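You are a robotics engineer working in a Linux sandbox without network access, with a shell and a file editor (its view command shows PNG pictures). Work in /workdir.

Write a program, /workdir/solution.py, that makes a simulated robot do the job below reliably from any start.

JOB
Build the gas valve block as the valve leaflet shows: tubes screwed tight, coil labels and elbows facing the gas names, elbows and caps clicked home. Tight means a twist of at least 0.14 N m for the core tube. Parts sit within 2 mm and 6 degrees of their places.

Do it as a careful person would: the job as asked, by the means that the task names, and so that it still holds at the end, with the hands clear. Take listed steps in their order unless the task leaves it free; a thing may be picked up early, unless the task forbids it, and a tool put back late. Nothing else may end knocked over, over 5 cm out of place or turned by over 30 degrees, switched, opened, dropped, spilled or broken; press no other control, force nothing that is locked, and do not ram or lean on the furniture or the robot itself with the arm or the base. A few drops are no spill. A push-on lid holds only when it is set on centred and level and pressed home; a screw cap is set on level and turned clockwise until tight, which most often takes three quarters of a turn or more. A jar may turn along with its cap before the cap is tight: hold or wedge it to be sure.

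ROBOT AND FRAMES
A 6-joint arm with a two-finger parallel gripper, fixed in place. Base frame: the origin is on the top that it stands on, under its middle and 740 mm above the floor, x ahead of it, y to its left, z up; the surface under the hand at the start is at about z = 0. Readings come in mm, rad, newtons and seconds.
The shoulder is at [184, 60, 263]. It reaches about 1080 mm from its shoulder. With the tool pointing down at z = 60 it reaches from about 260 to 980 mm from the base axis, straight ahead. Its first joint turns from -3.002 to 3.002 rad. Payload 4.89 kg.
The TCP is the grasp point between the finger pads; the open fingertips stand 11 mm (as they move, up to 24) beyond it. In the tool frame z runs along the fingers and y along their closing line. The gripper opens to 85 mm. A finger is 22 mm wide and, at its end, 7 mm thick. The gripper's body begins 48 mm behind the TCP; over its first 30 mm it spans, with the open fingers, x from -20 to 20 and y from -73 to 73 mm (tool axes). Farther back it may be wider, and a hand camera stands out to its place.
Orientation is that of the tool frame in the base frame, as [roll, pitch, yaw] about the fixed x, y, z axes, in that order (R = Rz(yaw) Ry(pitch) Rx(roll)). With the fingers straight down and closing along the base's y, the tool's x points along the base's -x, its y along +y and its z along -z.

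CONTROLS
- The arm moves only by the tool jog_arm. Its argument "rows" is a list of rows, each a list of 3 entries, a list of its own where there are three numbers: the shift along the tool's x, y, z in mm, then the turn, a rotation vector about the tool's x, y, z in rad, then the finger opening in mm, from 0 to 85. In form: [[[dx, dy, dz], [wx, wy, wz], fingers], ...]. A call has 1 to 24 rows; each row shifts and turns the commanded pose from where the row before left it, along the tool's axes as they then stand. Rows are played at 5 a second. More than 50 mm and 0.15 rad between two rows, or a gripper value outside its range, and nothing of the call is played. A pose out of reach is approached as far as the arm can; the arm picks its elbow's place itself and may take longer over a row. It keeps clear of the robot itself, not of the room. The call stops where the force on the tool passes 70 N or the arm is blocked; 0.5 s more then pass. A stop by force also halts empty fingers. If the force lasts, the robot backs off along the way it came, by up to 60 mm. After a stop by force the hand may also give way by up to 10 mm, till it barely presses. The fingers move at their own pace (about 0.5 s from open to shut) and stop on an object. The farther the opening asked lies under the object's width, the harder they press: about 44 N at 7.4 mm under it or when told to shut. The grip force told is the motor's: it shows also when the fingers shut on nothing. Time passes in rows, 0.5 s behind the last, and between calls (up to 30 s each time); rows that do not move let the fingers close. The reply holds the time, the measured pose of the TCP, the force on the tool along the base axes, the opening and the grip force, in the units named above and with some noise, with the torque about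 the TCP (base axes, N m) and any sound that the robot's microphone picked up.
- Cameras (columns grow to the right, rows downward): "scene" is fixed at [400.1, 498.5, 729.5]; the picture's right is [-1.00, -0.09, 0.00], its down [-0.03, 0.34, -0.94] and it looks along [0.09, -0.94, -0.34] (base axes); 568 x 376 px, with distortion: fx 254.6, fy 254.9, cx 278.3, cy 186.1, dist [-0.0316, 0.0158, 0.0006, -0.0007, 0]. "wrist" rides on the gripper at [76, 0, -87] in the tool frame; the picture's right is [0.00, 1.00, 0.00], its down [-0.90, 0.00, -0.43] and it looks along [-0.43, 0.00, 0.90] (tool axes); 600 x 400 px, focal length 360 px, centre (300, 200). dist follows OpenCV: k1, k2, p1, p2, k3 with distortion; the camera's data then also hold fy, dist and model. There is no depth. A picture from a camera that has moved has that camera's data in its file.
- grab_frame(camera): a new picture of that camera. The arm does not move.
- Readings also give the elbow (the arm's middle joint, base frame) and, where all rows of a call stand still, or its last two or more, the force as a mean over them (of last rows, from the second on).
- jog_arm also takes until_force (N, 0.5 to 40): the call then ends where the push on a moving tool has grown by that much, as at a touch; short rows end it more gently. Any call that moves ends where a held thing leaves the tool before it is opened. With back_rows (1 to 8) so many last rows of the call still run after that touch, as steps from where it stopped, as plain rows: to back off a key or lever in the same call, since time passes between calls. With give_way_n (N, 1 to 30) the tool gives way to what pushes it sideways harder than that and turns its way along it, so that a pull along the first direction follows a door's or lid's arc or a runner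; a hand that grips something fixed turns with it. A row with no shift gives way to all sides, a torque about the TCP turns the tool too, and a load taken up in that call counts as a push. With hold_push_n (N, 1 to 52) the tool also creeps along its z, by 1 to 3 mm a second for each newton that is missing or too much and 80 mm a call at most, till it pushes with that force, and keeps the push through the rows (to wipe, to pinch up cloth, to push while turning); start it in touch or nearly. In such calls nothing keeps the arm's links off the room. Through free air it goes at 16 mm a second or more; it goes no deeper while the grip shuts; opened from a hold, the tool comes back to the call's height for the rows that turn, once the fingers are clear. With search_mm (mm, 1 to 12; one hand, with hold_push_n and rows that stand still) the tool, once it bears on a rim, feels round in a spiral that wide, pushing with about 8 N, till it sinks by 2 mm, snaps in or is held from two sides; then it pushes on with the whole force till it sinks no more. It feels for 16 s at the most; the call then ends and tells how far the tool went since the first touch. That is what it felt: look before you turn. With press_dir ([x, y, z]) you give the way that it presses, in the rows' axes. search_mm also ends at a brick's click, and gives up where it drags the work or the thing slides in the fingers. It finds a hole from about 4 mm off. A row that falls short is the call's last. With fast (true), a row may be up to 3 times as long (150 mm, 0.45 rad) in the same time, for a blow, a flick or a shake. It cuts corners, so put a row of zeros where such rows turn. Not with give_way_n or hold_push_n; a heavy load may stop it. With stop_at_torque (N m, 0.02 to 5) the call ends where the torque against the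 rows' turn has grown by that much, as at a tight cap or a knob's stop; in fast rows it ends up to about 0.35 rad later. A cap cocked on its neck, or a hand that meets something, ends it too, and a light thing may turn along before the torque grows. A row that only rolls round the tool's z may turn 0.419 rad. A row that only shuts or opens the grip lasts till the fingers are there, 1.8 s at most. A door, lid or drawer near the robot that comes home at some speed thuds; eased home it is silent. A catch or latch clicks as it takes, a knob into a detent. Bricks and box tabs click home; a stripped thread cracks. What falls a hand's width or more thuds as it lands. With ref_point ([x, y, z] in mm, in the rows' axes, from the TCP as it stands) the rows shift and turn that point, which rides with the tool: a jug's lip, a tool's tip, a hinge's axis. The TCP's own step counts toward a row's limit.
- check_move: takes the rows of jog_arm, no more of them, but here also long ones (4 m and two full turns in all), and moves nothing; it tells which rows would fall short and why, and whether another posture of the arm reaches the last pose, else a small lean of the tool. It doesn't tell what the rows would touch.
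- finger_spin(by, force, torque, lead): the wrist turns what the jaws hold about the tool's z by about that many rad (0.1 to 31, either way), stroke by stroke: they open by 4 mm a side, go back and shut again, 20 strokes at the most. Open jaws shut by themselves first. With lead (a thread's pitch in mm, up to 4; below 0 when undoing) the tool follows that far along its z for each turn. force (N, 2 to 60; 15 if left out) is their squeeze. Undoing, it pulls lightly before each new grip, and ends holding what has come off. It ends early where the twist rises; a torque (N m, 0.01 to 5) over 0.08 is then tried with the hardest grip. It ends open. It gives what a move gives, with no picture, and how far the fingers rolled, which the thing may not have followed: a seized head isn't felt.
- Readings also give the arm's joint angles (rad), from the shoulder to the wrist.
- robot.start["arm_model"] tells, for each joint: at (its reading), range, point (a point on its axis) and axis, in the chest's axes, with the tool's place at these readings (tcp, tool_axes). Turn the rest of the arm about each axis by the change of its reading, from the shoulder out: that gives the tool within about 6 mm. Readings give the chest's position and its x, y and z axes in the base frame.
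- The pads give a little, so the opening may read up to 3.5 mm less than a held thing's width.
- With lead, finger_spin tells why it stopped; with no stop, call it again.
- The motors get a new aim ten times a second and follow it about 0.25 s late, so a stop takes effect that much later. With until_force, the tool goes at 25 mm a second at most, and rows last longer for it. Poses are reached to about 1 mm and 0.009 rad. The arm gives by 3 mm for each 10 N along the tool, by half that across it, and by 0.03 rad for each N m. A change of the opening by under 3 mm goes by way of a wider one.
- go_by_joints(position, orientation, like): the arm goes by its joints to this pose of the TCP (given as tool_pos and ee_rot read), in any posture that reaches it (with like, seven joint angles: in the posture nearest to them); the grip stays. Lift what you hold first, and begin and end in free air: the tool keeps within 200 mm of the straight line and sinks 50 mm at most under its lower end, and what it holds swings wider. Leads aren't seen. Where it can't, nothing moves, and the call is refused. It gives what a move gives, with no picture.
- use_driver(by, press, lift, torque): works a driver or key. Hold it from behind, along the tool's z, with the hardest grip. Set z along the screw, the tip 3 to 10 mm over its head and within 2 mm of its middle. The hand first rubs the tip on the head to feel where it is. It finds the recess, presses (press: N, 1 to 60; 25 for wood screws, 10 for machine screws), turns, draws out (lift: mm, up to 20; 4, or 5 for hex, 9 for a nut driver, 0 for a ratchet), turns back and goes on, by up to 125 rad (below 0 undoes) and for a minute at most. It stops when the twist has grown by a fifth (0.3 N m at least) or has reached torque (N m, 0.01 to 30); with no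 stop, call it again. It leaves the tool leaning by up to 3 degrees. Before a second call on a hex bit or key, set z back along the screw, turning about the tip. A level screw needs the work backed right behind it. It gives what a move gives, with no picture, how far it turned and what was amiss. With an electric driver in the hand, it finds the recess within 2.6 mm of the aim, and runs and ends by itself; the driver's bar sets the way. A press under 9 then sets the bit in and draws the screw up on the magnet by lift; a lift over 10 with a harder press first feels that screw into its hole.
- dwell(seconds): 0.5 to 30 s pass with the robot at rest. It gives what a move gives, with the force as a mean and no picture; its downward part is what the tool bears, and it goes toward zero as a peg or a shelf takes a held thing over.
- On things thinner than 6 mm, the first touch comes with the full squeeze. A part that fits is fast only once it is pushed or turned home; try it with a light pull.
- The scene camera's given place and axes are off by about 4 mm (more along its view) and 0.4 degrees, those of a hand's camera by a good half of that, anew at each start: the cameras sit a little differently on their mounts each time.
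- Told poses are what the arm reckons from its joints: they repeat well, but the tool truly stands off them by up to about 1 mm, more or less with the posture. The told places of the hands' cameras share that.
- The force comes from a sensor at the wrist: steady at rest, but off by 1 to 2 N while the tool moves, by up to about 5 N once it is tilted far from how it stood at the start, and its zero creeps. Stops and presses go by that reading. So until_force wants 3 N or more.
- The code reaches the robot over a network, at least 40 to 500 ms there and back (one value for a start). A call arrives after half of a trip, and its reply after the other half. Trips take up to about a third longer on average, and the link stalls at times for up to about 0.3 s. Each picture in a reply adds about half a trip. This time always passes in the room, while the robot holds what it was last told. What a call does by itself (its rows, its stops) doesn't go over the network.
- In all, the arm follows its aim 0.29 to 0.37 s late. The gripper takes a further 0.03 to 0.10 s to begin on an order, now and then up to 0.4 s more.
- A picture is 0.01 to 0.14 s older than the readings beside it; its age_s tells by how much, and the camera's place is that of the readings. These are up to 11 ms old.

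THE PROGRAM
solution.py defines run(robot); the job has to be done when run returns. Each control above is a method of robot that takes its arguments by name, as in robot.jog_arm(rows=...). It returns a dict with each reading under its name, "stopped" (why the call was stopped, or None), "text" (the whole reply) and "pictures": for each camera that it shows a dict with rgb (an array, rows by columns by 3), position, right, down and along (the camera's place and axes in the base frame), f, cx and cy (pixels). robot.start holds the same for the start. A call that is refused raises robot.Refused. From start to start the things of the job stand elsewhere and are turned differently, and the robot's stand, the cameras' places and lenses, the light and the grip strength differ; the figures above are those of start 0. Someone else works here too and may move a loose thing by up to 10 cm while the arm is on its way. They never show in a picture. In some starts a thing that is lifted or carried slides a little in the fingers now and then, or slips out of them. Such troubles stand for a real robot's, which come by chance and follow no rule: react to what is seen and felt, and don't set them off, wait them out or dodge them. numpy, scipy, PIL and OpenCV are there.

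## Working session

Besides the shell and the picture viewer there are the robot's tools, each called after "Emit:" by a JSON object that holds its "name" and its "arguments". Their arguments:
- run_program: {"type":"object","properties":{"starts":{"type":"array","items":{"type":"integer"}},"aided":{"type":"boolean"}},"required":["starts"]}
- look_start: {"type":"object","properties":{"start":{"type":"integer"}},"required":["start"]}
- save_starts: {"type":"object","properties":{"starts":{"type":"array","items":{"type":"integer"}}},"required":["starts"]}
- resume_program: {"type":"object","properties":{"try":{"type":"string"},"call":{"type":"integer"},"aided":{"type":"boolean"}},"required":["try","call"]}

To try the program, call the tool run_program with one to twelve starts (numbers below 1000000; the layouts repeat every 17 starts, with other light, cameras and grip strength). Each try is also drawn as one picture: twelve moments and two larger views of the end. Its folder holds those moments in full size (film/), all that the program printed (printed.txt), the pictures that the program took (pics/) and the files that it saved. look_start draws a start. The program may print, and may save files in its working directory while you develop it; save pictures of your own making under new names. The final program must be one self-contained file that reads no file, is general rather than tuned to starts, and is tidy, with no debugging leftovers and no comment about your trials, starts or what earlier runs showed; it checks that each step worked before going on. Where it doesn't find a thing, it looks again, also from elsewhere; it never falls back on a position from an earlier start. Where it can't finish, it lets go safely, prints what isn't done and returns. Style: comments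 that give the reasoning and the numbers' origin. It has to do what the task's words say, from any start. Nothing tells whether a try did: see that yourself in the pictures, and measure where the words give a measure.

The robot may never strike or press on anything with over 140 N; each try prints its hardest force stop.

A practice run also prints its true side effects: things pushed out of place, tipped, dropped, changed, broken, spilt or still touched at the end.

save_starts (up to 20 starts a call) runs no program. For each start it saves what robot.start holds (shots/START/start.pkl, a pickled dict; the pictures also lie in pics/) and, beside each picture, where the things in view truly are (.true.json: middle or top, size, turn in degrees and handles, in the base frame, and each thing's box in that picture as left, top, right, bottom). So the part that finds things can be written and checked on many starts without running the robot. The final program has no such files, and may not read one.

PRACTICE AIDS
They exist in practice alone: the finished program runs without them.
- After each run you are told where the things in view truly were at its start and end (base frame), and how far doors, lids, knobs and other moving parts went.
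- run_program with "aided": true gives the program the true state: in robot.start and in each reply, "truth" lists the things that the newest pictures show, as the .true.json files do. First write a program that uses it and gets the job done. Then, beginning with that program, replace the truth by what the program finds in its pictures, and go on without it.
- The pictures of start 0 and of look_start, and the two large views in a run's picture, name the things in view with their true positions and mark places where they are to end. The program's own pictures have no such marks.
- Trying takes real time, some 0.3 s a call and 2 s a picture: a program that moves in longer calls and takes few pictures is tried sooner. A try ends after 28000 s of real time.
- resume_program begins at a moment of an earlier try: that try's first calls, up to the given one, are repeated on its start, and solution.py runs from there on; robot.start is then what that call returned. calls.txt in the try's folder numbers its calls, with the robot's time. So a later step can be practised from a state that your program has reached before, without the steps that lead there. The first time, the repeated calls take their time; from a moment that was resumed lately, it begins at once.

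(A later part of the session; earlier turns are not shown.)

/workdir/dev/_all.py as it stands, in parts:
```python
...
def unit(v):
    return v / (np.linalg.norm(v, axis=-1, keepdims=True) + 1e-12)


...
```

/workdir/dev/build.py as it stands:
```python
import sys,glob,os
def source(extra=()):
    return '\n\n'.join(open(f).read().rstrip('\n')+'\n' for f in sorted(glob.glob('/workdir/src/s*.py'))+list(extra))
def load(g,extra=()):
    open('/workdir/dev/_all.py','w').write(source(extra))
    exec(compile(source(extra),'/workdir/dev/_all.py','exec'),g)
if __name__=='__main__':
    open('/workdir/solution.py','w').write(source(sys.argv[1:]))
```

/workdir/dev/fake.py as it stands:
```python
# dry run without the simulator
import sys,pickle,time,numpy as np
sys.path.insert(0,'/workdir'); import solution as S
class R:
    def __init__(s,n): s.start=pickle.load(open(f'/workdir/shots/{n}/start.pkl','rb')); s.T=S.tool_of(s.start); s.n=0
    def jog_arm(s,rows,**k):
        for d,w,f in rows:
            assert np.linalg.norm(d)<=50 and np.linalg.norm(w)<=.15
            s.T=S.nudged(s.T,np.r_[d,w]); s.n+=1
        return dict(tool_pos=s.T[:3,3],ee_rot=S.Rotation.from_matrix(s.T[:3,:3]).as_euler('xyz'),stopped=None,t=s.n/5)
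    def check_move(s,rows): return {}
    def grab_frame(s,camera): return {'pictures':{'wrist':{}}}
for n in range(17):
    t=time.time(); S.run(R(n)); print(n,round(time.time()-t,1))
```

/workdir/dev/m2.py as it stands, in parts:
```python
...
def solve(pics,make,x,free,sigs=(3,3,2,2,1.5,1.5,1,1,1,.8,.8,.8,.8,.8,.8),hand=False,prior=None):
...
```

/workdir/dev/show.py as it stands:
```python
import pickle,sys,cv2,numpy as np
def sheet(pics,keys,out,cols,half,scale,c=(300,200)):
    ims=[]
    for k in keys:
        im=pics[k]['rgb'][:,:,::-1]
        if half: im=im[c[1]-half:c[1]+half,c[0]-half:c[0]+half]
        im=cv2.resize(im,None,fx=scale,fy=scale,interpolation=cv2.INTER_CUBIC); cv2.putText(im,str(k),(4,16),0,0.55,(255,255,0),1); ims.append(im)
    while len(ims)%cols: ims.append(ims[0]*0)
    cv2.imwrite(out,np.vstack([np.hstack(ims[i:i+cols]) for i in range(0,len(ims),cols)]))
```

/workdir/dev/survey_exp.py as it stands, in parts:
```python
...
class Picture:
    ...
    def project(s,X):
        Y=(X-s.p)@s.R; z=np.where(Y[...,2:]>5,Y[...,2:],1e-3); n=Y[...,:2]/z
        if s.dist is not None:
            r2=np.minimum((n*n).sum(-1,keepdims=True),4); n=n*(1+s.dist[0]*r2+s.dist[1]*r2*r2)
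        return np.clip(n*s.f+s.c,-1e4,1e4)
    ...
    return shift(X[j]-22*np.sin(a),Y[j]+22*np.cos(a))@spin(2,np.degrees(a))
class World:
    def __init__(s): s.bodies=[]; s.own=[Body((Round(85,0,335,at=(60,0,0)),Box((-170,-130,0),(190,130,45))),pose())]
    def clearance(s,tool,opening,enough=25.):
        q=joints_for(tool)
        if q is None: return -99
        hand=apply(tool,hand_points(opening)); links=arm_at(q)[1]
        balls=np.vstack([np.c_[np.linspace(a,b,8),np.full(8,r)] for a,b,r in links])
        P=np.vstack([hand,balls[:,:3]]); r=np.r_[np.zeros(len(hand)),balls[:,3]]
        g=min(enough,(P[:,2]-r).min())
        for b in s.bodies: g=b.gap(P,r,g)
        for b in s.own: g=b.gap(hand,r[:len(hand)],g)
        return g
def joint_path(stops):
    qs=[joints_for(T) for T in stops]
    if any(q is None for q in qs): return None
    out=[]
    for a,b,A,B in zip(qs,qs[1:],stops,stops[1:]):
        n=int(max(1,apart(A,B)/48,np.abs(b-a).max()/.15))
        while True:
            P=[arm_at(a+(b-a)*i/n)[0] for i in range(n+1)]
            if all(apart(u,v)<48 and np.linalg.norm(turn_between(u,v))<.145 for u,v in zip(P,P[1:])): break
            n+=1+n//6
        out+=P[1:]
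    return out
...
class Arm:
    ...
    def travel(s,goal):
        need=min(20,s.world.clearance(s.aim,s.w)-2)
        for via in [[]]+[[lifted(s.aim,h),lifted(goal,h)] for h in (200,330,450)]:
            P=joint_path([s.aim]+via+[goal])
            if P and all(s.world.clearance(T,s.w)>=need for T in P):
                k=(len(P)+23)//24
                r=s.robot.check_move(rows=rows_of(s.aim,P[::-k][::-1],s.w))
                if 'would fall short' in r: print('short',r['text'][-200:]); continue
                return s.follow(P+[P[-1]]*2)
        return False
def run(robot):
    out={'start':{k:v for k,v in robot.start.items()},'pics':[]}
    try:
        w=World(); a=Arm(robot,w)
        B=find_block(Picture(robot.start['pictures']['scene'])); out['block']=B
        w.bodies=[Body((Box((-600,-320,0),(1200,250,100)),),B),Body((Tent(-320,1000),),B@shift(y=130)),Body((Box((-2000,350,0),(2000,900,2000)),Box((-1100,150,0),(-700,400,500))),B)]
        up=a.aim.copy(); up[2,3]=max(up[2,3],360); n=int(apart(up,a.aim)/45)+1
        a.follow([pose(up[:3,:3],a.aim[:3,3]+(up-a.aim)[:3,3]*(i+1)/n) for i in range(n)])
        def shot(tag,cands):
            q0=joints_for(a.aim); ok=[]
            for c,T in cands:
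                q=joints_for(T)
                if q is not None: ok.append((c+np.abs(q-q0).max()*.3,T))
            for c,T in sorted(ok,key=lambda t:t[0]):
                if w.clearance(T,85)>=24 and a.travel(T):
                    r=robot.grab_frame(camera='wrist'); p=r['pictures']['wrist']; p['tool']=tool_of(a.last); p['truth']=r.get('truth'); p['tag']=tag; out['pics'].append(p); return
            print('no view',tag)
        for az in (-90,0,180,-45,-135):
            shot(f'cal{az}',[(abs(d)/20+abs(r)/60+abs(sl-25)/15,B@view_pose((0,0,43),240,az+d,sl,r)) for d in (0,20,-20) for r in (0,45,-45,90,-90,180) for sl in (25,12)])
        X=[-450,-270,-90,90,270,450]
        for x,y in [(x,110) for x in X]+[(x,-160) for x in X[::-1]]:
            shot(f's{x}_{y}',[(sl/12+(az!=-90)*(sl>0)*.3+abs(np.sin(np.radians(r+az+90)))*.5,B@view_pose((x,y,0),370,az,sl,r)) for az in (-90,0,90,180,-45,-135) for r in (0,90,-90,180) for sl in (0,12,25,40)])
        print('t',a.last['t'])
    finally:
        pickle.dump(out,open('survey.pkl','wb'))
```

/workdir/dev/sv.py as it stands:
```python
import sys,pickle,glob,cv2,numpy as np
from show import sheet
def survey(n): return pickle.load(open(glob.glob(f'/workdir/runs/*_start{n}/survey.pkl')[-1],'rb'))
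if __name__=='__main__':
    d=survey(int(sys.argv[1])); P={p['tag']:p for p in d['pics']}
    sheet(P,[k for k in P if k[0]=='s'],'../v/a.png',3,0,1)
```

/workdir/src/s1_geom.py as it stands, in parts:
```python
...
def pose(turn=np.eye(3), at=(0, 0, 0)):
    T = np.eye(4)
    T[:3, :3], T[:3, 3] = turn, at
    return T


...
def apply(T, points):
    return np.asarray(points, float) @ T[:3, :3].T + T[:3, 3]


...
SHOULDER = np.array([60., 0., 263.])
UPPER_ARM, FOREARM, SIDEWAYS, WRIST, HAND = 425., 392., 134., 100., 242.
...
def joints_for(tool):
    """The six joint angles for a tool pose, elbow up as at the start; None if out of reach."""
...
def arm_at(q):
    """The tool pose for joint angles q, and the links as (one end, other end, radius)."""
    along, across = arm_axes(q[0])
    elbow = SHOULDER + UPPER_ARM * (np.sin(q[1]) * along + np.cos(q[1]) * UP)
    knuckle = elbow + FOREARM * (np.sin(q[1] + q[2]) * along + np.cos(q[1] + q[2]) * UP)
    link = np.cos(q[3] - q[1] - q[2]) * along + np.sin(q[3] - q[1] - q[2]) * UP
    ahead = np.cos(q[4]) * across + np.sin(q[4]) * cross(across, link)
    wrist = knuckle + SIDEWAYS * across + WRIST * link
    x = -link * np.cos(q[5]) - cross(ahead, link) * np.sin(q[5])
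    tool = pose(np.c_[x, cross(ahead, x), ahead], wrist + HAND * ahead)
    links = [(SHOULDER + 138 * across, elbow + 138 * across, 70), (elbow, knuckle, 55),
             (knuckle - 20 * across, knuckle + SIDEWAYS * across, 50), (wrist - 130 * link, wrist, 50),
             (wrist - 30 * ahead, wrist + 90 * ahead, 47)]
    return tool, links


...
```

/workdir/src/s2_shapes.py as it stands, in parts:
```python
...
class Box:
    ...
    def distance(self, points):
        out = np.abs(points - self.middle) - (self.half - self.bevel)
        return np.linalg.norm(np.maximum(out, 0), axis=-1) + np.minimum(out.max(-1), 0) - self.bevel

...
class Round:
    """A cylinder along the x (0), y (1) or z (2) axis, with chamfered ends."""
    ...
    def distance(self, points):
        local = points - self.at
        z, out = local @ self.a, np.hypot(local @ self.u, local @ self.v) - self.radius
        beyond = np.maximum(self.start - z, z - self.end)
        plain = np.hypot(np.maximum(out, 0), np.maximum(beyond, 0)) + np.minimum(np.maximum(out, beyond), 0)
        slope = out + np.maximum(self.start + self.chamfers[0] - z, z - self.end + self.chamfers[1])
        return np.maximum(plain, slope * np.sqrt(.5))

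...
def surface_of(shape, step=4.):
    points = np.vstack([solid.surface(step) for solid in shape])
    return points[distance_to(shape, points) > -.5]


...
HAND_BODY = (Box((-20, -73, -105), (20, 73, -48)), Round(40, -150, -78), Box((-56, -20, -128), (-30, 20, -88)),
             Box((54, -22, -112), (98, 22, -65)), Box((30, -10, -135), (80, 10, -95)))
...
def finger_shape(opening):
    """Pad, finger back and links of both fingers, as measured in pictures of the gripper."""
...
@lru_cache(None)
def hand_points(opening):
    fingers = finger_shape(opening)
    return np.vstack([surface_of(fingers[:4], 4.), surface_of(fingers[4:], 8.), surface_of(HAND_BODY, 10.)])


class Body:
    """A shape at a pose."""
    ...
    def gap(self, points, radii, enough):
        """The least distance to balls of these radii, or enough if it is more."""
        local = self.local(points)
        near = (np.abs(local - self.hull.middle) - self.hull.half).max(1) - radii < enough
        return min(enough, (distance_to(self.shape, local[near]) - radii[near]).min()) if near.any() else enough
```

```bash
cd /workdir && python - <<'EOF'
import re
s=open('src/s1_geom.py').read()
s=s.replace('''    links = [(SHOULDER + 138 * across, elbow + 138 * across, 70), (elbow, knuckle, 55),
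             (knuckle - 20 * across, knuckle + SIDEWAYS * across, 50), (wrist - 130 * link, wrist, 50),
             (wrist - 30 * ahead, wrist + 90 * ahead, 47)]
''','''    links = [(SHOULDER + 138 * across, elbow + 138 * across, 72), (elbow + 138 * across, elbow, 72),
             (elbow, knuckle, 55), (knuckle - 20 * across, knuckle + SIDEWAYS * across, 52),
             (wrist - 130 * link, wrist, 52), (wrist - 30 * ahead, wrist + 90 * ahead, 48)]
''')
open('src/s1_geom.py','w').write(s)
s=open('src/s2_shapes.py').read()
s=s.replace('''def hand_points(opening):
    fingers = finger_shape(opening)
    return np.vstack([surface_of(fingers[:4], 4.), surface_of(fingers[4:], 8.), surface_of(HAND_BODY, 10.)])
''','''def hand_balls(opening):
    """The hand's surface as points, each with a margin that grows with the doubt about that part's size."""
    fingers = finger_shape(opening)
    groups = [(surface_of(fingers[:4], 4.), 0.), (surface_of(fingers[4:], 8.), 1.), (surface_of(HAND_BODY, 10.), 4.)]
    return np.vstack([p for p, _ in groups]), np.concatenate([np.full(len(p), margin) for p, margin in groups])
''')
open('src/s2_shapes.py','w').write(s)
s=open('dev/survey_exp.py').read()
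a=s.index('class World'); b=s.index('def joint_path')
s=s[:a]+'''STAND = Body((Box((-125, -218, 0), (152, 92, 100)), Round(36, 0, 1200, at=(-85, -165, 0)), Round(98, 0, 330, at=(60, 0, 0))), pose())
def segment_distance(points, a, b):
    along = np.clip((points - a) @ (b - a) / ((b - a) @ (b - a)), 0, 1)
    return np.linalg.norm(points - a - along[:, None] * (b - a), axis=1)
class World:
    def __init__(s): s.bodies=[]
    def clearance(s,tool,opening,enough=25.):
        q=joints_for(tool)
        if q is None: return -99
        hand,m=hand_balls(opening); hand=apply(tool,hand); links=arm_at(q)[1]
        balls=np.vstack([np.c_[np.linspace(a,b,10),np.full(10,r)] for a,b,r in links])
        P=np.vstack([balls[:,:3],hand]); r=np.r_[balls[:,3],m]
        own=min(STAND.gap(P[10:],r[10:],30),(STAND.shape[1].distance(P[:10])-72).min(),(segment_distance(P[30:],*links[0][:2])-r[30:]).min()-80,(segment_distance(hand,*links[2][:2])).min()-60)
        if own<0: return -50
        g=min(enough,(P[:,2]-r).min())
        for b in s.bodies: g=b.gap(P,r,g)
        return g
'''+s[b:]
s=s.replace("print('short',r['text'][-200:])","print('short',np.round(joints_for(goal),1),r['text'].split('(')[1][:60])").replace("for sl in (0,12,25,40)","for sl in (0,12,25,40,55)")
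open('dev/survey_exp.py','w').write(s)
EOF
python dev/build.py dev/survey_exp.py; cd v; python ../dev/fake.py | tr '\n' ' '
```

```text
t 36.4 0 1.3 t 35.4 1 1.2 t 39.2 2 1.2 t 36.6 3 1.2 t 41.8 4 3.5 t 38.6 5 1.2 t 35.6 6 1.2 t 36.8 7 1.1 t 37.0 8 1.2 t 35.8 9 1.2 t 42.0 10 3.6 t 42.0 11 1.1 t 36.2 12 1.4 t 36.4 13 1.2 t 36.0 14 1.1 t 35.6 15 1.1 t 42.0 16 1.4 
```

Emit:
{"name": "run_program", "arguments": {"starts": [107,108,109,110,111,112,113,114,115,116,118,106], "aided": true}}

```text
start 107: the program ran to its end; ended at 56 s after 53 calls; force stops 0; side effects: none; picture: runs/012_start107/film.png
truly, at the start (base frame, mm): valve coil middle [621.0, 374.0, 17.0], turned 70.0 degrees; valve plunger middle [520.0, 249.0, 20.0], turned -176.0 degrees; valve coil middle [350.0, -95.0, 17.0], turned -130.0 degrees; valve plunger middle [545.0, 441.0, 20.0], turned 93.0 degrees; valve coil middle [492.0, 58.0, 22.0], turned 125.0 degrees; core tube middle [916.0, 277.0, 30.0], turned 132.0 degrees; coil cap middle [290.0, 97.0, 6.0], turned 4.0 degrees; green hose elbow middle [782.0, 235.0, 8.0], turned 151.0 degrees; core tube middle [838.0, 389.0, 43.0], turned -126.0 degrees; coil cap middle [578.0, -83.0, 6.0], turned -81.0 degrees; red hose elbow middle [640.0, 78.0, 8.0], turned -5.0 degrees; core tube middle [776.0, 542.0, 30.0], turned -142.0 degrees; coil cap middle [430.0, 230.0, 6.0], turned 54.0 degrees; blue hose elbow middle [711.0, 503.0, 9.0], turned -119.0 degrees; gas manifold middle [629.0, 219.0, 22.0], turned -135.0 degrees; coil rack middle [452.0, 55.0, 8.0], turned -134.0 degrees
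truly, at the end (base frame, mm): valve plunger middle [1018.0, 393.0, 20.0], turned -47.0 degrees; valve coil middle [621.0, 374.0, 17.0], turned 70.0 degrees; valve plunger middle [520.0, 249.0, 20.0], turned -176.0 degrees; valve coil middle [350.0, -95.0, 17.0], turned -130.0 degrees; valve plunger middle [545.0, 441.0, 20.0], turned 93.0 degrees; valve coil middle [492.0, 58.0, 22.0], turned 125.0 degrees; core tube middle [916.0, 277.0, 30.0], turned 132.0 degrees; coil cap middle [290.0, 97.0, 6.0], turned 4.0 degrees; green hose elbow middle [782.0, 235.0, 8.0], turned 151.0 degrees; core tube middle [838.0, 389.0, 43.0], turned -126.0 degrees; coil cap middle [578.0, -83.0, 6.0], turned -81.0 degrees; red hose elbow middle [640.0, 78.0, 8.0], turned -5.0 degrees; core tube middle [776.0, 542.0, 30.0], turned -142.0 degrees; coil cap middle [430.0, 230.0, 6.0], turned 54.0 degrees; blue hose elbow middle [711.0, 503.0, 9.0], turned -119.0 degrees; plunger rack middle [838.0, 389.0, 10.0], turned -126.0 degrees
t 55.4

start 108: the program ran to its end; ended at 55 s after 56 calls; force stops 0; side effects: none; picture: runs/012_start108/film.png
truly, at the start (base frame, mm): valve plunger middle [170.0, -290.0, 20.0], turned -146.0 degrees; valve coil middle [171.0, -501.0, 17.0], turned -114.0 degrees; valve coil middle [142.0, -756.0, 17.0], turned -66.0 degrees; valve plunger middle [157.0, -203.0, 20.0], turned 124.0 degrees; valve coil middle [385.0, -804.0, 17.0], turned -25.0 degrees; core tube middle [392.0, -37.0, 30.0], turned 167.0 degrees; coil cap middle [303.0, -752.0, 6.0], turned -167.0 degrees; green hose elbow middle [142.0, -346.0, 8.0], turned -100.0 degrees; core tube middle [389.0, -342.0, 30.0], turned -3.0 degrees; coil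 cap middle [455.0, -664.0, 6.0], turned -86.0 degrees; red hose elbow middle [165.0, -245.0, 8.0], turned -79.0 degrees; core tube middle [446.0, -143.0, 30.0], turned -71.0 degrees; coil cap middle [171.0, -659.0, 6.0], turned 65.0 degrees; blue hose elbow middle [366.0, -65.0, 16.0], turned -77.0 degrees; gas manifold middle [290.0, -400.0, 22.0], turned -90.0 degrees; valve leaflet middle [541.0, -419.0, 133.0], turned -90.0 degrees
truly, at the end (base frame, mm): valve plunger middle [170.0, -290.0, 20.0], turned -146.0 degrees; valve coil middle [171.0, -501.0, 17.0], turned -114.0 degrees; valve plunger middle [154.0, -160.0, 20.0], turned -68.0 degrees; valve coil middle [142.0, -756.0, 17.0], turned -66.0 degrees; valve plunger middle [157.0, -203.0, 20.0], turned 124.0 degrees; valve coil middle [385.0, -804.0, 17.0], turned -25.0 degrees; core tube middle [392.0, -37.0, 30.0], turned 167.0 degrees; coil cap middle [303.0, -752.0, 6.0], turned -167.0 degrees; green hose elbow middle [142.0, -346.0, 8.0], turned -100.0 degrees; core tube middle [389.0, -342.0, 30.0], turned -3.0 degrees; coil cap middle [455.0, -664.0, 6.0], turned -86.0 degrees; red hose elbow middle [165.0, -245.0, 8.0], turned -79.0 degrees; core tube middle [446.0, -143.0, 30.0], turned -71.0 degrees; coil cap middle [171.0, -659.0, 6.0], turned 65.0 degrees; blue hose elbow middle [366.0, -65.0, 16.0], turned -77.0 degrees; plunger rack middle [304.0, -173.0, 10.0], turned -90.0 degrees
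short [-0.3 -0.5  2.4  1.3  1.8 -0.2] row 8: the arm would meet the robot's body; short by 25.0 mm
short [-0.3 -0.5  2.4  1.3  1.8 -0.2] row 9: the arm would meet the robot's body; short by 25.0 mm
short [-0.3 -0.5  2.4  1.3  1.8 -0.2] row 12: the arm would meet the robot's body; short by 28.0 m
short [-0.3 -0.5  2.4  1.3  1.8 -0.2] row 18: the arm would meet the robot's body; short by 15.0 m
t 54.8

start 109: the program ran to its end; ended at 55 s after 53 calls; force stops 0; side effects: none; picture: runs/012_start109/film.png
truly, at the start (base frame, mm): valve plunger middle [888.0, -35.0, 20.0], turned -33.0 degrees; valve coil middle [367.0, -346.0, 22.0], turned 39.0 degrees; valve plunger middle [583.0, -336.0, 20.0], turned -92.0 degrees; valve coil middle [309.0, -261.0, 22.0], turned 59.0 degrees; valve plunger middle [718.0, -348.0, 20.0], turned -52.0 degrees; valve coil middle [387.0, -121.0, 17.0], turned -94.0 degrees; core tube middle [908.0, -284.0, 30.0], turned 37.0 degrees; coil cap middle [485.0, -78.0, 6.0], turned -41.0 degrees; green hose elbow middle [646.0, -345.0, 8.0], turned -23.0 degrees; core tube middle [680.0, -123.0, 30.0], turned -60.0 degrees; coil cap middle [320.0, -117.0, 6.0], turned -37.0 degrees; red hose elbow middle [512.0, -108.0, 8.0], turned -140.0 degrees; core tube middle [786.0, -111.0, 30.0], turned -37.0 degrees; coil cap middle [242.0, -249.0, 11.0], turned -180.0 degrees; blue hose elbow middle [508.0, -339.0, 9.0], turned -172.0 degrees; gas manifold middle [550.0, -240.0, 22.0], turned -180.0 degrees
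truly, at the end (base frame, mm): valve plunger middle [888.0, -35.0, 20.0], turned -33.0 degrees; valve coil middle [367.0, -346.0, 22.0], turned 39.0 degrees; valve plunger middle [583.0, -336.0, 20.0], turned -92.0 degrees; valve coil middle [309.0, -261.0, 22.0], turned 59.0 degrees; valve plunger middle [718.0, -348.0, 20.0], turned -52.0 degrees; valve coil middle [387.0, -121.0, 17.0], turned -94.0 degrees; core tube middle [908.0, -284.0, 30.0], turned 37.0 degrees; coil cap middle [485.0, -78.0, 6.0], turned -41.0 degrees; green hose elbow middle [646.0, -345.0, 8.0], turned -23.0 degrees; core tube middle [680.0, -123.0, 30.0], turned -60.0 degrees; coil cap middle [320.0, -117.0, 6.0], turned -37.0 degrees; red hose elbow middle [512.0, -108.0, 8.0], turned -140.0 degrees; core tube middle [786.0, -111.0, 30.0], turned -37.0 degrees; coil cap middle [242.0, -249.0, 11.0], turned -180.0 degrees; blue hose elbow middle [508.0, -339.0, 9.0], turned -172.0 degrees; plunger rack middle [785.0, -240.0, 10.0], turned -180.0 degrees
t 54.5

start 110: the program ran to its end; ended at 65 s after 53 calls; force stops 0; side effects: none; picture: runs/012_start110/film.png
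truly, at the start (base frame, mm): valve plunger middle [671.0, -423.0, 20.0], turned 163.0 degrees; valve coil middle [250.0, -155.0, 17.0], turned 170.0 degrees; valve plunger middle [494.0, -411.0, 20.0], turned 50.0 degrees; valve coil middle [454.0, -169.0, 17.0], turned -87.0 degrees; valve plunger middle [518.0, -116.0, 20.0], turned -64.0 degrees; valve coil middle [202.0, -281.0, 22.0], turned -33.0 degrees; core tube middle [876.0, -385.0, 30.0], turned 42.0 degrees; coil cap middle [350.0, -181.0, 6.0], turned 147.0 degrees; green hose elbow middle [885.0, -436.0, 8.0], turned 75.0 degrees; core tube middle [696.0, -161.0, 30.0], turned 34.0 degrees; coil cap middle [122.0, -290.0, 6.0], turned 23.0 degrees; red hose elbow middle [753.0, -425.0, 8.0], turned -99.0 degrees; core tube middle [850.0, -223.0, 30.0], turned 34.0 degrees; coil cap middle [424.0, -391.0, 6.0], turned 66.0 degrees; blue hose elbow middle [619.0, -401.0, 9.0], turned 73.0 degrees; gas manifold middle [500.0, -290.0, 22.0], turned -180.0 degrees
truly, at the end (base frame, mm): valve plunger middle [671.0, -423.0, 20.0], turned 163.0 degrees; valve coil middle [250.0, -155.0, 17.0], turned 170.0 degrees; valve plunger middle [494.0, -411.0, 20.0], turned 50.0 degrees; valve coil middle [454.0, -169.0, 17.0], turned -87.0 degrees; valve plunger middle [518.0, -116.0, 20.0], turned -64.0 degrees; valve coil middle [202.0, -281.0, 22.0], turned -33.0 degrees; core tube middle [876.0, -385.0, 30.0], turned 42.0 degrees; coil cap middle [350.0, -181.0, 6.0], turned 147.0 degrees; green hose elbow middle [885.0, -436.0, 8.0], turned 75.0 degrees; core tube middle [696.0, -161.0, 30.0], turned 34.0 degrees; coil cap middle [122.0, -290.0, 6.0], turned 23.0 degrees; red hose elbow middle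 [753.0, -425.0, 8.0], turned -99.0 degrees; core tube middle [850.0, -223.0, 30.0], turned 34.0 degrees; coil cap middle [424.0, -391.0, 6.0], turned 66.0 degrees; blue hose elbow middle [619.0, -401.0, 9.0], turned 73.0 degrees; plunger rack middle [735.0, -290.0, 10.0], turned -180.0 degrees
t 64.1

start 111: the program ran to its end; ended at 62 s after 53 calls; force stops 0; side effects: none; picture: runs/012_start111/film.png
truly, at the start (base frame, mm): valve plunger middle [690.0, -101.0, 20.0], turned 75.0 degrees; valve coil middle [214.0, -307.0, 22.0], turned 71.0 degrees; valve plunger middle [524.0, -205.0, 20.0], turned 159.0 degrees; valve coil middle [280.0, -413.0, 17.0], turned -79.0 degrees; valve plunger middle [782.0, -154.0, 20.0], turned 75.0 degrees; valve coil middle [430.0, -392.0, 17.0], turned -170.0 degrees; core tube middle [789.0, -407.0, 30.0], turned 55.0 degrees; coil cap middle [489.0, -400.0, 6.0], turned -16.0 degrees; green hose elbow middle [689.0, -172.0, 8.0], turned 22.0 degrees; core tube middle [601.0, -198.0, 30.0], turned 70.0 degrees; coil cap middle [363.0, -166.0, 6.0], turned -90.0 degrees; red hose elbow middle [844.0, -266.0, 8.0], turned -158.0 degrees; core tube middle [873.0, -326.0, 30.0], turned -172.0 degrees; coil cap middle [577.0, -146.0, 6.0], turned -139.0 degrees; blue hose elbow middle [894.0, -268.0, 9.0], turned -87.0 degrees
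truly, at the end (base frame, mm): valve plunger middle [690.0, -101.0, 20.0], turned 75.0 degrees; valve coil middle [214.0, -307.0, 22.0], turned 71.0 degrees; valve plunger middle [524.0, -205.0, 20.0], turned 159.0 degrees; valve coil middle [280.0, -413.0, 17.0], turned -79.0 degrees; valve plunger middle [782.0, -154.0, 20.0], turned 75.0 degrees; valve coil middle [430.0, -392.0, 17.0], turned -170.0 degrees; core tube middle [789.0, -407.0, 30.0], turned 55.0 degrees; coil cap middle [489.0, -400.0, 6.0], turned -16.0 degrees; green hose elbow middle [689.0, -172.0, 8.0], turned 22.0 degrees; core tube middle [601.0, -198.0, 30.0], turned 70.0 degrees; coil cap middle [363.0, -166.0, 6.0], turned -90.0 degrees; red hose elbow middle [844.0, -266.0, 8.0], turned -158.0 degrees; core tube middle [873.0, -326.0, 30.0], turned -172.0 degrees; coil cap middle [577.0, -146.0, 6.0], turned -139.0 degrees; blue hose elbow middle [894.0, -268.0, 9.0], turned -87.0 degrees; plunger rack middle [735.0, -290.0, 10.0], turned -180.0 degrees
t 61.8

start 112: the program ran to its end; ended at 53 s after 61 calls; force stops 0; side effects: none; picture: runs/012_start112/film.png
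truly, at the start (base frame, mm): valve plunger middle [492.0, 805.0, 20.0], turned 68.0 degrees; valve coil middle [294.0, 268.0, 22.0], turned -48.0 degrees; valve plunger middle [178.0, 750.0, 20.0], turned -163.0 degrees; valve coil middle [158.0, 421.0, 17.0], turned 112.0 degrees; valve plunger middle [108.0, 699.0, 20.0], turned -144.0 degrees; valve coil middle [400.0, 449.0, 17.0], turned 99.0 degrees; core tube middle [439.0, 795.0, 30.0], turned -136.0 degrees; coil cap middle [185.0, 283.0, 6.0], turned 46.0 degrees; green hose elbow middle [385.0, 661.0, 8.0], turned -169.0 degrees; core tube middle [396.0, 549.0, 30.0], turned -67.0 degrees; coil cap middle [366.0, 314.0, 11.0], turned -161.0 degrees; red hose elbow middle [173.0, 624.0, 8.0], turned 38.0 degrees; core tube middle [434.0, 894.0, 30.0], turned 24.0 degrees; coil cap middle [152.0, 499.0, 6.0], turned -178.0 degrees; blue hose elbow middle [154.0, 582.0, 9.0], turned -69.0 degrees; valve leaflet middle [542.0, 542.0, 133.0], turned -89.0 degrees
truly, at the end (base frame, mm): valve plunger middle [492.0, 805.0, 20.0], turned 68.0 degrees; valve coil middle [294.0, 268.0, 22.0], turned -48.0 degrees; valve plunger middle [178.0, 750.0, 20.0], turned -163.0 degrees; valve plunger middle [108.0, 699.0, 20.0], turned -144.0 degrees; valve coil middle [400.0, 449.0, 17.0], turned 99.0 degrees; green hose elbow middle [385.0, 661.0, 8.0], turned -169.0 degrees; core tube middle [396.0, 549.0, 30.0], turned -67.0 degrees; coil cap middle [366.0, 314.0, 11.0], turned -161.0 degrees; core tube middle [434.0, 894.0, 30.0], turned 24.0 degrees; plunger rack middle [290.0, 785.0, 10.0], turned -90.0 degrees
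short [ 0.4 -0.7  2.4  1.4  1.7 -0.3] row 8: the arm would meet the robot's body; short by 4.0 mm 
short [ 0.4 -0.7  2.4  1.4  1.7 -0.3] row 9: the arm would meet the robot's body; short by 4.0 mm 
short [ 0.4 -0.7  2.4  1.4  1.7 -0.3] row 12: the arm would meet the robot's body; short by 24.0 m
short [ 0.4 -0.7  2.4  1.4  1.7 -0.3] row 18: the arm would meet the robot's body; short by 15.0 m
short [ 0.4 -0.7  2.4  1.4  1.7 -0.3] row 8: the arm would meet the robot's body; short by 4.0 mm 
short [ 0.4 -0.7  2.4  1.4  1.7 -0.3] row 9: the arm would meet the robot's body; short by 4.0 mm 
short [ 0.4 -0.7  2.4  1.4  1.7 -0.3] row 12: the arm would meet the robot's body; short by 24.0 m
short [ 0.4 -0.7  2.4  1.4  1.7 -0.3] row 18: the arm would meet the robot's body; short by 15.0 m
t 53.4

start 113: the program ran to its end; ended at 63 s after 53 calls; force stops 0; side effects: none; picture: runs/012_start113/film.png
truly, at the start (base frame, mm): valve plunger middle [134.0, 906.0, 20.0], turned -42.0 degrees; valve coil middle [59.0, 477.0, 17.0], turned 166.0 degrees; valve plunger middle [23.0, 813.0, 20.0], turned 64.0 degrees; valve coil middle [109.0, 630.0, 17.0], turned 109.0 degrees; valve plunger middle [123.0, 977.0, 20.0], turned 65.0 degrees; valve coil middle [119.0, 306.0, 17.0], turned -110.0 degrees; core tube middle [142.0, 846.0, 30.0], turned 50.0 degrees; coil cap middle [122.0, 511.0, 6.0], turned 92.0 degrees; green hose elbow middle [57.0, 738.0, 8.0], turned -32.0 degrees; core tube middle [117.0, 565.0, 30.0], turned -159.0 degrees; coil cap middle [365.0, 602.0, 6.0], turned -165.0 degrees; red hose elbow middle [449.0, 897.0, 8.0], turned -59.0 degrees; core tube middle [347.0, 776.0, 30.0], turned -47.0 degrees; coil cap middle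 [274.0, 237.0, 6.0], turned -90.0 degrees; blue hose elbow middle [408.0, 941.0, 9.0], turned -7.0 degrees; gas manifold middle [240.0, 650.0, 22.0], turned -90.0 degrees
truly, at the end (base frame, mm): valve plunger middle [134.0, 906.0, 20.0], turned -42.0 degrees; valve coil middle [59.0, 477.0, 17.0], turned 166.0 degrees; valve coil middle [109.0, 630.0, 17.0], turned 109.0 degrees; valve plunger middle [123.0, 977.0, 20.0], turned 65.0 degrees; valve coil middle [119.0, 306.0, 17.0], turned -110.0 degrees; coil cap middle [122.0, 511.0, 6.0], turned 92.0 degrees; green hose elbow middle [57.0, 738.0, 8.0], turned -32.0 degrees; core tube middle [117.0, 565.0, 30.0], turned -159.0 degrees; coil cap middle [365.0, 602.0, 6.0], turned -165.0 degrees; red hose elbow middle [449.0, 897.0, 8.0], turned -59.0 degrees; core tube middle [347.0, 776.0, 30.0], turned -47.0 degrees; blue hose elbow middle [408.0, 941.0, 9.0], turned -7.0 degrees; plunger rack middle [255.0, 876.0, 10.0], turned -92.0 degrees
t 62.1

start 114: the program ran to its end; ended at 61 s after 57 calls; force stops 0; side effects: none; picture: runs/012_start114/film.png
truly, at the start (base frame, mm): valve coil middle [40.0, 563.0, 17.0], turned 170.0 degrees; valve plunger middle [361.0, 930.0, 20.0], turned -98.0 degrees; valve coil middle [43.0, 487.0, 17.0], turned 57.0 degrees; valve plunger middle [53.0, 622.0, 20.0], turned 76.0 degrees; valve coil middle [128.0, 212.0, 17.0], turned 177.0 degrees; core tube middle [127.0, 623.0, 30.0], turned 103.0 degrees; coil cap middle [351.0, 462.0, 6.0], turned -89.0 degrees; green hose elbow middle [67.0, 849.0, 8.0], turned -71.0 degrees; core tube middle [209.0, 931.0, 30.0], turned -5.0 degrees; coil cap middle [299.0, 232.0, 6.0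], turned 61.0 degrees; red hose elbow middle [104.0, 782.0, 8.0], turned -47.0 degrees; core tube middle [95.0, 736.0, 30.0], turned -131.0 degrees; coil cap middle [102.0, 380.0, 6.0], turned 52.0 degrees; blue hose elbow middle [361.0, 527.0, 9.0], turned 52.0 degrees
truly, at the end (base frame, mm): valve coil middle [40.0, 563.0, 17.0], turned 170.0 degrees; valve coil middle [43.0, 487.0, 17.0], turned 57.0 degrees; coil cap middle [351.0, 462.0, 6.0], turned -89.0 degrees; green hose elbow middle [67.0, 849.0, 8.0], turned -71.0 degrees; core tube middle [209.0, 931.0, 30.0], turned -5.0 degrees; coil cap middle [299.0, 232.0, 6.0], turned 61.0 degrees; blue hose elbow middle [361.0, 527.0, 9.0], turned 52.0 degrees; plunger rack middle [240.0, 835.0, 10.0], turned -90.0 degrees
short [ 0.  -0.5  2.4  1.3  1.5  0.1] row 5: the arm would meet the robot's body; short by 7.0 mm 
short [ 0.  -0.5  2.4  1.3  1.5  0.1] row 6: the arm would meet the robot's body; short by 7.0 mm 
short [ 0.  -0.5  2.4  1.3  1.5  0.1] row 9: the arm would meet the robot's body; short by 37.0 mm
short [ 0.  -0.5  2.4  1.3  1.5  0.1] row 15: the arm would meet the robot's body; short by 24.0 m
t 60.3

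start 115: the program ran to its end; ended at 61 s after 53 calls; force stops 0; side effects: none; picture: runs/012_start115/film.png
truly, at the start (base frame, mm): valve plunger middle [897.0, -238.0, 20.0], turned -66.0 degrees; valve coil middle [225.0, -333.0, 22.0], turned 112.0 degrees; valve plunger middle [617.0, -173.0, 20.0], turned -36.0 degrees; valve coil middle [356.0, -390.0, 17.0], turned 154.0 degrees; valve plunger middle [654.0, -173.0, 20.0], turned 157.0 degrees; valve coil middle [485.0, -188.0, 17.0], turned 56.0 degrees; core tube middle [751.0, -188.0, 30.0], turned 80.0 degrees; coil cap middle [346.0, -168.0, 6.0], turned -138.0 degrees; green hose elbow middle [816.0, -143.0, 8.0], turned -156.0 degrees; core tube middle [864.0, -349.0, 30.0], turned 178.0 degrees; coil cap middle [574.0, -164.0, 6.0], turned 164.0 degrees; red hose elbow middle [659.0, -106.0, 8.0], turned -146.0 degrees; core tube middle [455.0, -408.0, 30.0], turned -138.0 degrees; coil cap middle [288.0, -284.0, 11.0], turned 57.0 degrees; blue hose elbow middle [836.0, -421.0, 9.0], turned 95.0 degrees; gas manifold middle [500.0, -290.0, 22.0], turned -180.0 degrees
truly, at the end (base frame, mm): valve plunger middle [897.0, -238.0, 20.0], turned -66.0 degrees; valve coil middle [225.0, -333.0, 22.0], turned 112.0 degrees; valve plunger middle [617.0, -173.0, 20.0], turned -36.0 degrees; valve coil middle [356.0, -390.0, 17.0], turned 154.0 degrees; valve plunger middle [654.0, -173.0, 20.0], turned 157.0 degrees; valve coil middle [485.0, -188.0, 17.0], turned 56.0 degrees; core tube middle [751.0, -188.0, 30.0], turned 80.0 degrees; coil cap middle [346.0, -168.0, 6.0], turned -138.0 degrees; green hose elbow middle [816.0, -143.0, 8.0], turned -156.0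 degrees; core tube middle [864.0, -349.0, 30.0], turned 178.0 degrees; coil cap middle [574.0, -164.0, 6.0], turned 164.0 degrees; red hose elbow middle [659.0, -106.0, 8.0], turned -146.0 degrees; core tube middle [455.0, -408.0, 30.0], turned -138.0 degrees; coil cap middle [288.0, -284.0, 11.0], turned 57.0 degrees; blue hose elbow middle [836.0, -421.0, 9.0], turned 95.0 degrees; plunger rack middle [744.0, -294.0, 10.0], turned 179.0 degrees
t 60.3

start 116: the program ran to its end; ended at 61 s after 57 calls; force stops 0; side effects: none; picture: runs/012_start116/film.png
truly, at the start (base frame, mm): valve plunger middle [-13.0, 697.0, 20.0], turned 141.0 degrees; valve coil middle [101.0, 342.0, 17.0], turned 163.0 degrees; valve plunger middle [370.0, 559.0, 20.0], turned -39.0 degrees; valve coil middle [366.0, 674.0, 17.0], turned 12.0 degrees; valve plunger middle [72.0, 739.0, 20.0], turned 134.0 degrees; valve coil middle [303.0, 285.0, 22.0], turned -10.0 degrees; core tube middle [111.0, 950.0, 30.0], turned 72.0 degrees; coil cap middle [47.0, 438.0, 6.0], turned 8.0 degrees; green hose elbow middle [295.0, 736.0, 16.0], turned 177.0 degrees; core tube middle [316.0, 982.0, 30.0], turned 93.0 degrees; coil cap middle [131.0, 522.0, 6.0], turned -109.0 degrees; red hose elbow middle [315.0, 633.0, 8.0], turned 0.0 degrees; core tube middle [129.0, 661.0, 30.0], turned 100.0 degrees; coil cap middle [349.0, 507.0, 6.0], turned -134.0 degrees; blue hose elbow middle [325.0, 583.0, 9.0], turned -163.0 degrees; coil rack middle [240.0, 365.0, 8.0], turned -90.0 degrees
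truly, at the end (base frame, mm): valve plunger middle [-13.0, 697.0, 20.0], turned 141.0 degrees; valve coil middle [101.0, 342.0, 17.0], turned 163.0 degrees; valve plunger middle [72.0, 739.0, 20.0], turned 134.0 degrees; core tube middle [111.0, 950.0, 30.0], turned 72.0 degrees; coil cap middle [47.0, 438.0, 6.0], turned 8.0 degrees; green hose elbow middle [295.0, 736.0, 16.0], turned 177.0 degrees; core tube middle [316.0, 982.0, 30.0], turned 93.0 degrees; coil cap middle [131.0, 522.0, 6.0], turned -109.0 degrees; core tube middle [129.0, 661.0, 30.0], turned 100.0 degrees; plunger rack middle [240.0, 835.0, 10.0], turned -90.0 degrees
short [ 0.1 -0.5  2.4  1.3  1.5  0.1] row 5: the arm would meet the robot's body; short by 5.0 mm 
short [ 0.1 -0.5  2.4  1.3  1.5  0.1] row 6: the arm would meet the robot's body; short by 5.0 mm 
short [ 0.1 -0.5  2.4  1.3  1.5  0.1] row 9: the arm would meet the robot's body; short by 34.0 mm
short [ 0.1 -0.5  2.4  1.3  1.5  0.1] row 15: the arm would meet the robot's body; short by 22.0 m
t 60.7

start 118: the program ran to its end; ended at 67 s after 53 calls; force stops 0; side effects: none; picture: runs/012_start118/film.png
truly, at the start (base frame, mm): valve plunger middle [433.0, -498.0, 20.0], turned 6.0 degrees; valve coil middle [368.0, -520.0, 17.0], turned -116.0 degrees; valve plunger middle [342.0, -562.0, 20.0], turned 23.0 degrees; valve coil middle [105.0, -318.0, 20.0], turned -180.0 degrees; valve plunger middle [98.0, -603.0, 20.0], turned -146.0 degrees; valve coil middle [-8.0, -501.0, 17.0], turned 66.0 degrees; core tube middle [429.0, -888.0, 30.0], turned 47.0 degrees; coil cap middle [186.0, -315.0, 6.0], turned 1.0 degrees; green hose elbow middle [540.0, -689.0, 16.0], turned -50.0 degrees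; core tube middle [235.0, -741.0, 30.0], turned -28.0 degrees; coil cap middle [-131.0, -380.0, 6.0], turned 82.0 degrees; red hose elbow middle [225.0, -897.0, 8.0], turned -45.0 degrees; core tube middle [204.0, -674.0, 30.0], turned -78.0 degrees; coil cap middle [16.0, -303.0, 11.0], turned -124.0 degrees; blue hose elbow middle [508.0, -816.0, 9.0], turned -158.0 degrees; gas manifold middle [219.0, -559.0, 22.0], turned 135.0 degrees
truly, at the end (base frame, mm): valve plunger middle [433.0, -498.0, 20.0], turned 6.0 degrees; valve coil middle [105.0, -318.0, 20.0], turned -180.0 degrees; valve plunger middle [98.0, -603.0, 20.0], turned -146.0 degrees; valve coil middle [-8.0, -501.0, 17.0], turned 66.0 degrees; core tube middle [429.0, -888.0, 30.0], turned 47.0 degrees; green hose elbow middle [540.0, -689.0, 16.0], turned -50.0 degrees; core tube middle [235.0, -741.0, 30.0], turned -28.0 degrees; coil cap middle [-131.0, -380.0, 6.0], turned 82.0 degrees; red hose elbow middle [225.0, -897.0, 8.0], turned -45.0 degrees; core tube middle [204.0, -674.0, 30.0], turned -78.0 degrees; coil cap middle [16.0, -303.0, 11.0], turned -124.0 degrees; blue hose elbow middle [508.0, -816.0, 9.0], turned -158.0 degrees; plunger rack middle [385.0, -725.0, 10.0], turned 135.0 degrees
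t 66.7

start 106: the program ran to its end; ended at 69 s after 53 calls; force stops 0; side effects: none; picture: runs/012_start106/film.png
truly, at the start (base frame, mm): valve plunger middle [415.0, 588.0, 20.0], turned -66.0 degrees; valve coil middle [228.0, 353.0, 22.0], turned 22.0 degrees; valve plunger middle [150.0, 866.0, 20.0], turned -147.0 degrees; valve coil middle [173.0, 596.0, 17.0], turned -36.0 degrees; valve plunger middle [405.0, 534.0, 20.0], turned -110.0 degrees; valve coil middle [451.0, 276.0, 17.0], turned -159.0 degrees; core tube middle [255.0, 899.0, 30.0], turned -93.0 degrees; coil cap middle [336.0, 164.0, 6.0], turned -12.0 degrees; green hose elbow middle [391.0, 681.0, 8.0], turned 148.0 degrees; core tube middle [158.0, 716.0, 30.0], turned -97.0 degrees; coil cap middle [238.0, 189.0, 6.0], turned 112.0 degrees; red hose elbow middle [160.0, 936.0, 8.0], turned 70.0 degrees; core tube middle [414.0, 886.0, 30.0], turned -123.0 degrees; coil cap middle [394.0, 465.0, 6.0], turned 49.0 degrees; gas manifold middle [290.0, 550.0, 22.0], turned -90.0 degrees; coil rack middle [290.0, 315.0, 8.0], turned -90.0 degrees
truly, at the end (base frame, mm): valve coil middle [228.0, 353.0, 22.0], turned 22.0 degrees; valve plunger middle [150.0, 866.0, 20.0], turned -147.0 degrees; valve coil middle [173.0, 596.0, 17.0], turned -36.0 degrees; valve plunger middle [405.0, 534.0, 20.0], turned -110.0 degrees; valve coil middle [451.0, 276.0, 17.0], turned -159.0 degrees; core tube middle [255.0, 899.0, 30.0], turned -93.0 degrees; coil cap middle [336.0, 164.0, 6.0], turned -12.0 degrees; green hose elbow middle [391.0, 681.0, 8.0], turned 148.0 degrees; core tube middle [158.0, 716.0, 30.0], turned -97.0 degrees; coil cap middle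 [238.0, 189.0, 6.0], turned 112.0 degrees; red hose elbow middle [160.0, 936.0, 8.0], turned 70.0 degrees; core tube middle [414.0, 886.0, 30.0], turned -123.0 degrees; coil cap middle [394.0, 465.0, 6.0], turned 49.0 degrees; plunger rack middle [290.0, 785.0, 10.0], turned -90.0 degrees
t 68.6
```

```bash
cd /workdir/dev && python - <<'EOF'
from sv import *
import build
build.load(globals(),['survey_exp.py'])
d=survey(108); P={p['tag']:p for p in d['pics']}
ks=['s-450_110','s-270_110','s-90_-160','s-270_-160','s-450_-160','s90_-160']
for k in ks: print(k,P[k]['position'],P[k]['along'],P[k]['right'])
sheet(P,ks,'../v/a.png',3,0,1)
EOF
```

```text
s-450_110 [378.4  62.5 369.1] [ 1.9e-03 -9.0e-04 -1.0e+00] [-3.750e-02  9.993e-01 -9.000e-04]
s-270_110 [ 384.8 -117.5  369.4] [ 2.1e-03 -9.0e-04 -1.0e+00] [-3.690e-02  9.994e-01 -9.000e-04]
s-90_-160 [ 122.2 -307.8  369.8] [ 7.e-04 -8.e-04 -1.e+00] [-4.030e-02  9.992e-01 -7.000e-04]
s-270_-160 [ 115.  -128.   369.4] [ 0.0023  0.002  -1.    ] [0.6794 0.7337 0.003 ]
s-450_-160 [263.7  58.2 335.1] [-0.42   -0.0183 -0.9073] [-0.0409  0.9992 -0.0013]
s90_-160 [ 128.9 -487.4  369.6] [ 6.e-04 -9.e-04 -1.e+00] [-4.050e-02  9.991e-01 -8.000e-04]
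```

View /workdir/v/a.png

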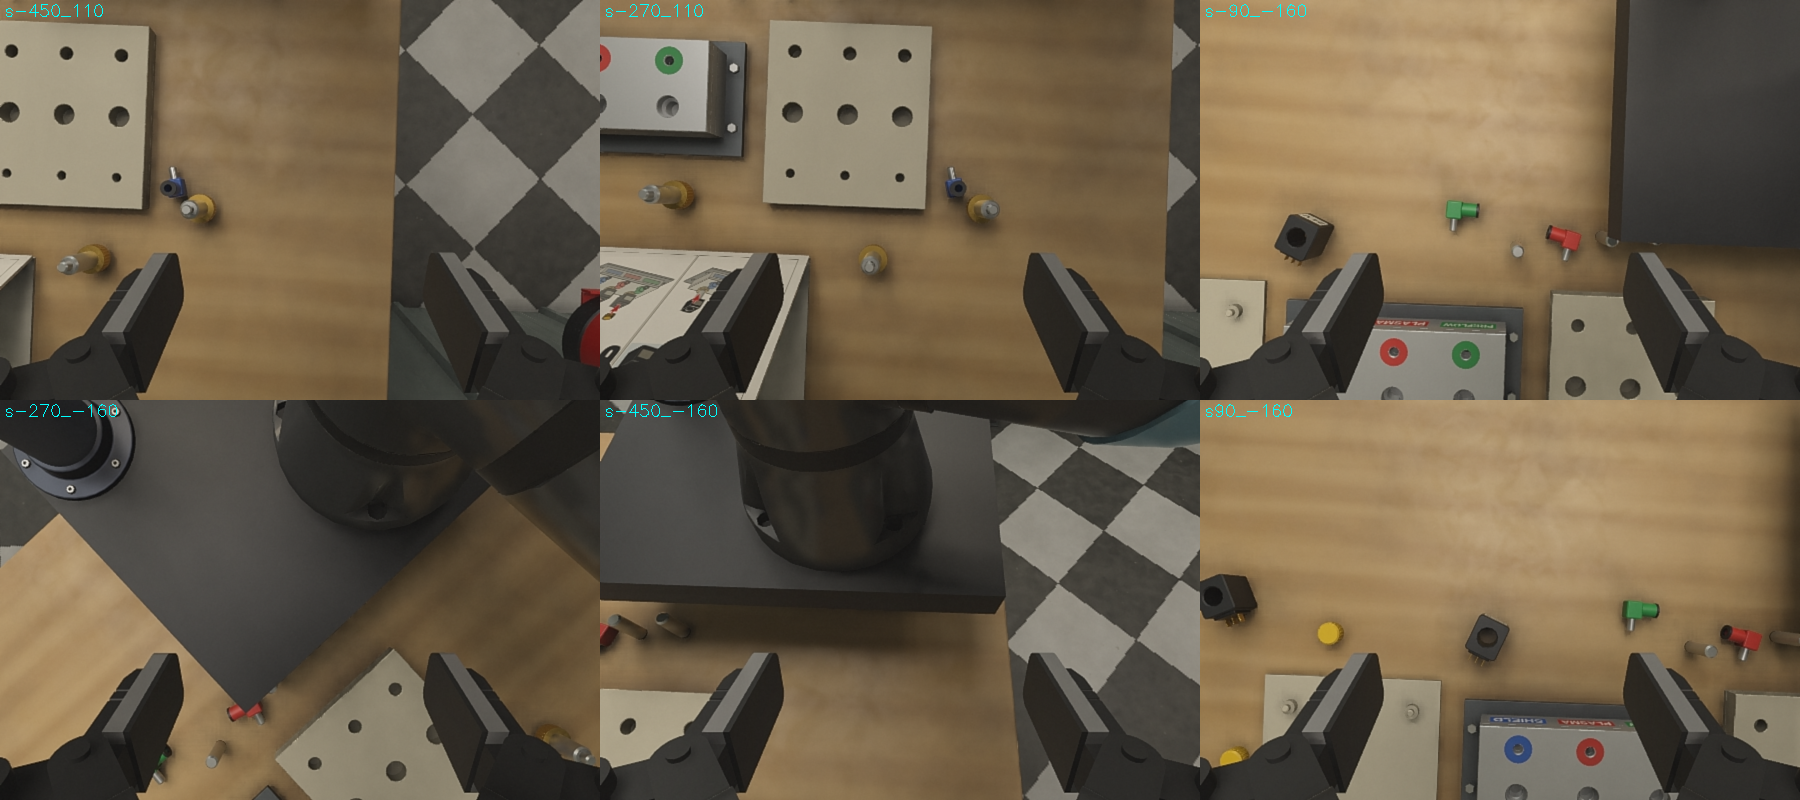

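```bash
cd /workdir/dev && python - <<'EOF'
from sv import *
import build
build.load(globals(),['survey_exp.py'])
np.set_printoptions(precision=1,suppress=True)
P={p['tag']:Picture(p) for p in survey(108)['pics']}; Q={p['tag']:Picture(p) for p in survey(102)['pics']}
def tri(*obs):
    A=np.zeros((3,3));b=np.zeros(3)
    for p,u,v in obs:
        d=unit(p.R@np.r_[(np.array([u,v])-p.c)/p.f,1]); M=np.eye(3)-np.outer(d,d); A+=M; b+=M@p.p
    X=np.linalg.solve(A,b); return X,[p.project(X) for p,u,v in obs]
print(tri((P['s-90_-160'],421,243),(P['s-270_-160'],248,311),(Q['s450_-160'],413,326),(Q['s270_-160'],197,317)))
print(tri((P['s-90_-160'],409,239),(Q['s270_-160'],208,303)))
def at(p,u,v,z): d=p.R@np.r_[(np.array([u,v])-p.c)/p.f,1]; return p.p+d*(z-p.p[2])/d[2]
print(at(P['s-450_-160'],405,196,100),at(P['s-450_-160'],396,214,76),at(P['s-270_-160'],73,40,105),at(P['s-270_-160'],70,97,103),at(Q['s450_-160'],120,243,103),at(Q['s450_-160'],86,298,100))
# mosaics
ims=[]
for n in (102,108,118,112,107,116):
    d=survey(n); B=d['block']; X,Y=np.meshgrid(np.arange(-700,800,2.),np.arange(400,-400,-2.)); G=apply(B,np.dstack([X,Y,X*0]))
    best=np.full(X.shape,1e9); im=np.zeros(X.shape+(3,),np.uint8)
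    for p in d['pics'][5:]:
        k=Picture(p); uv=k.project(G).astype(np.float32); ok=(uv[...,0]>0)&(uv[...,0]<599)&(uv[...,1]>0)&(uv[...,1]<399)&((uv[...,1]<245)|(abs(uv[...,0]-300)<110))
        c=np.where(ok,np.linalg.norm(G[...,:2]-k.p[:2],axis=2),1e9); m=c<best; best[m]=c[m]; im[m]=cv2.remap(k.rgb,uv[...,0],uv[...,1],1)[m]
    ims.append(im[...,::-1])
cv2.imwrite('../v/a.png',np.vstack([np.hstack(ims[i:i+2]) for i in (0,2,4)]))
EOF
```

```text
(array([ 151.9, -215.2,   96.9]), [array([420.3, 243.4]), array([247. , 313.6]), array([412.3, 324.5]), array([196.1, 315.3])])
(array([ 152.5, -214.6,   65.5]), [array([408.6, 239.6]), array([207.4, 302.7])])
[149.  129.4 100. ] [153.2 128.5  76. ] [ -82.7 -169.8  105. ] [ -54.9 -200.3  103. ] [ -79.8 -163.6  103. ] [-115.3 -211.9  100. ]
```

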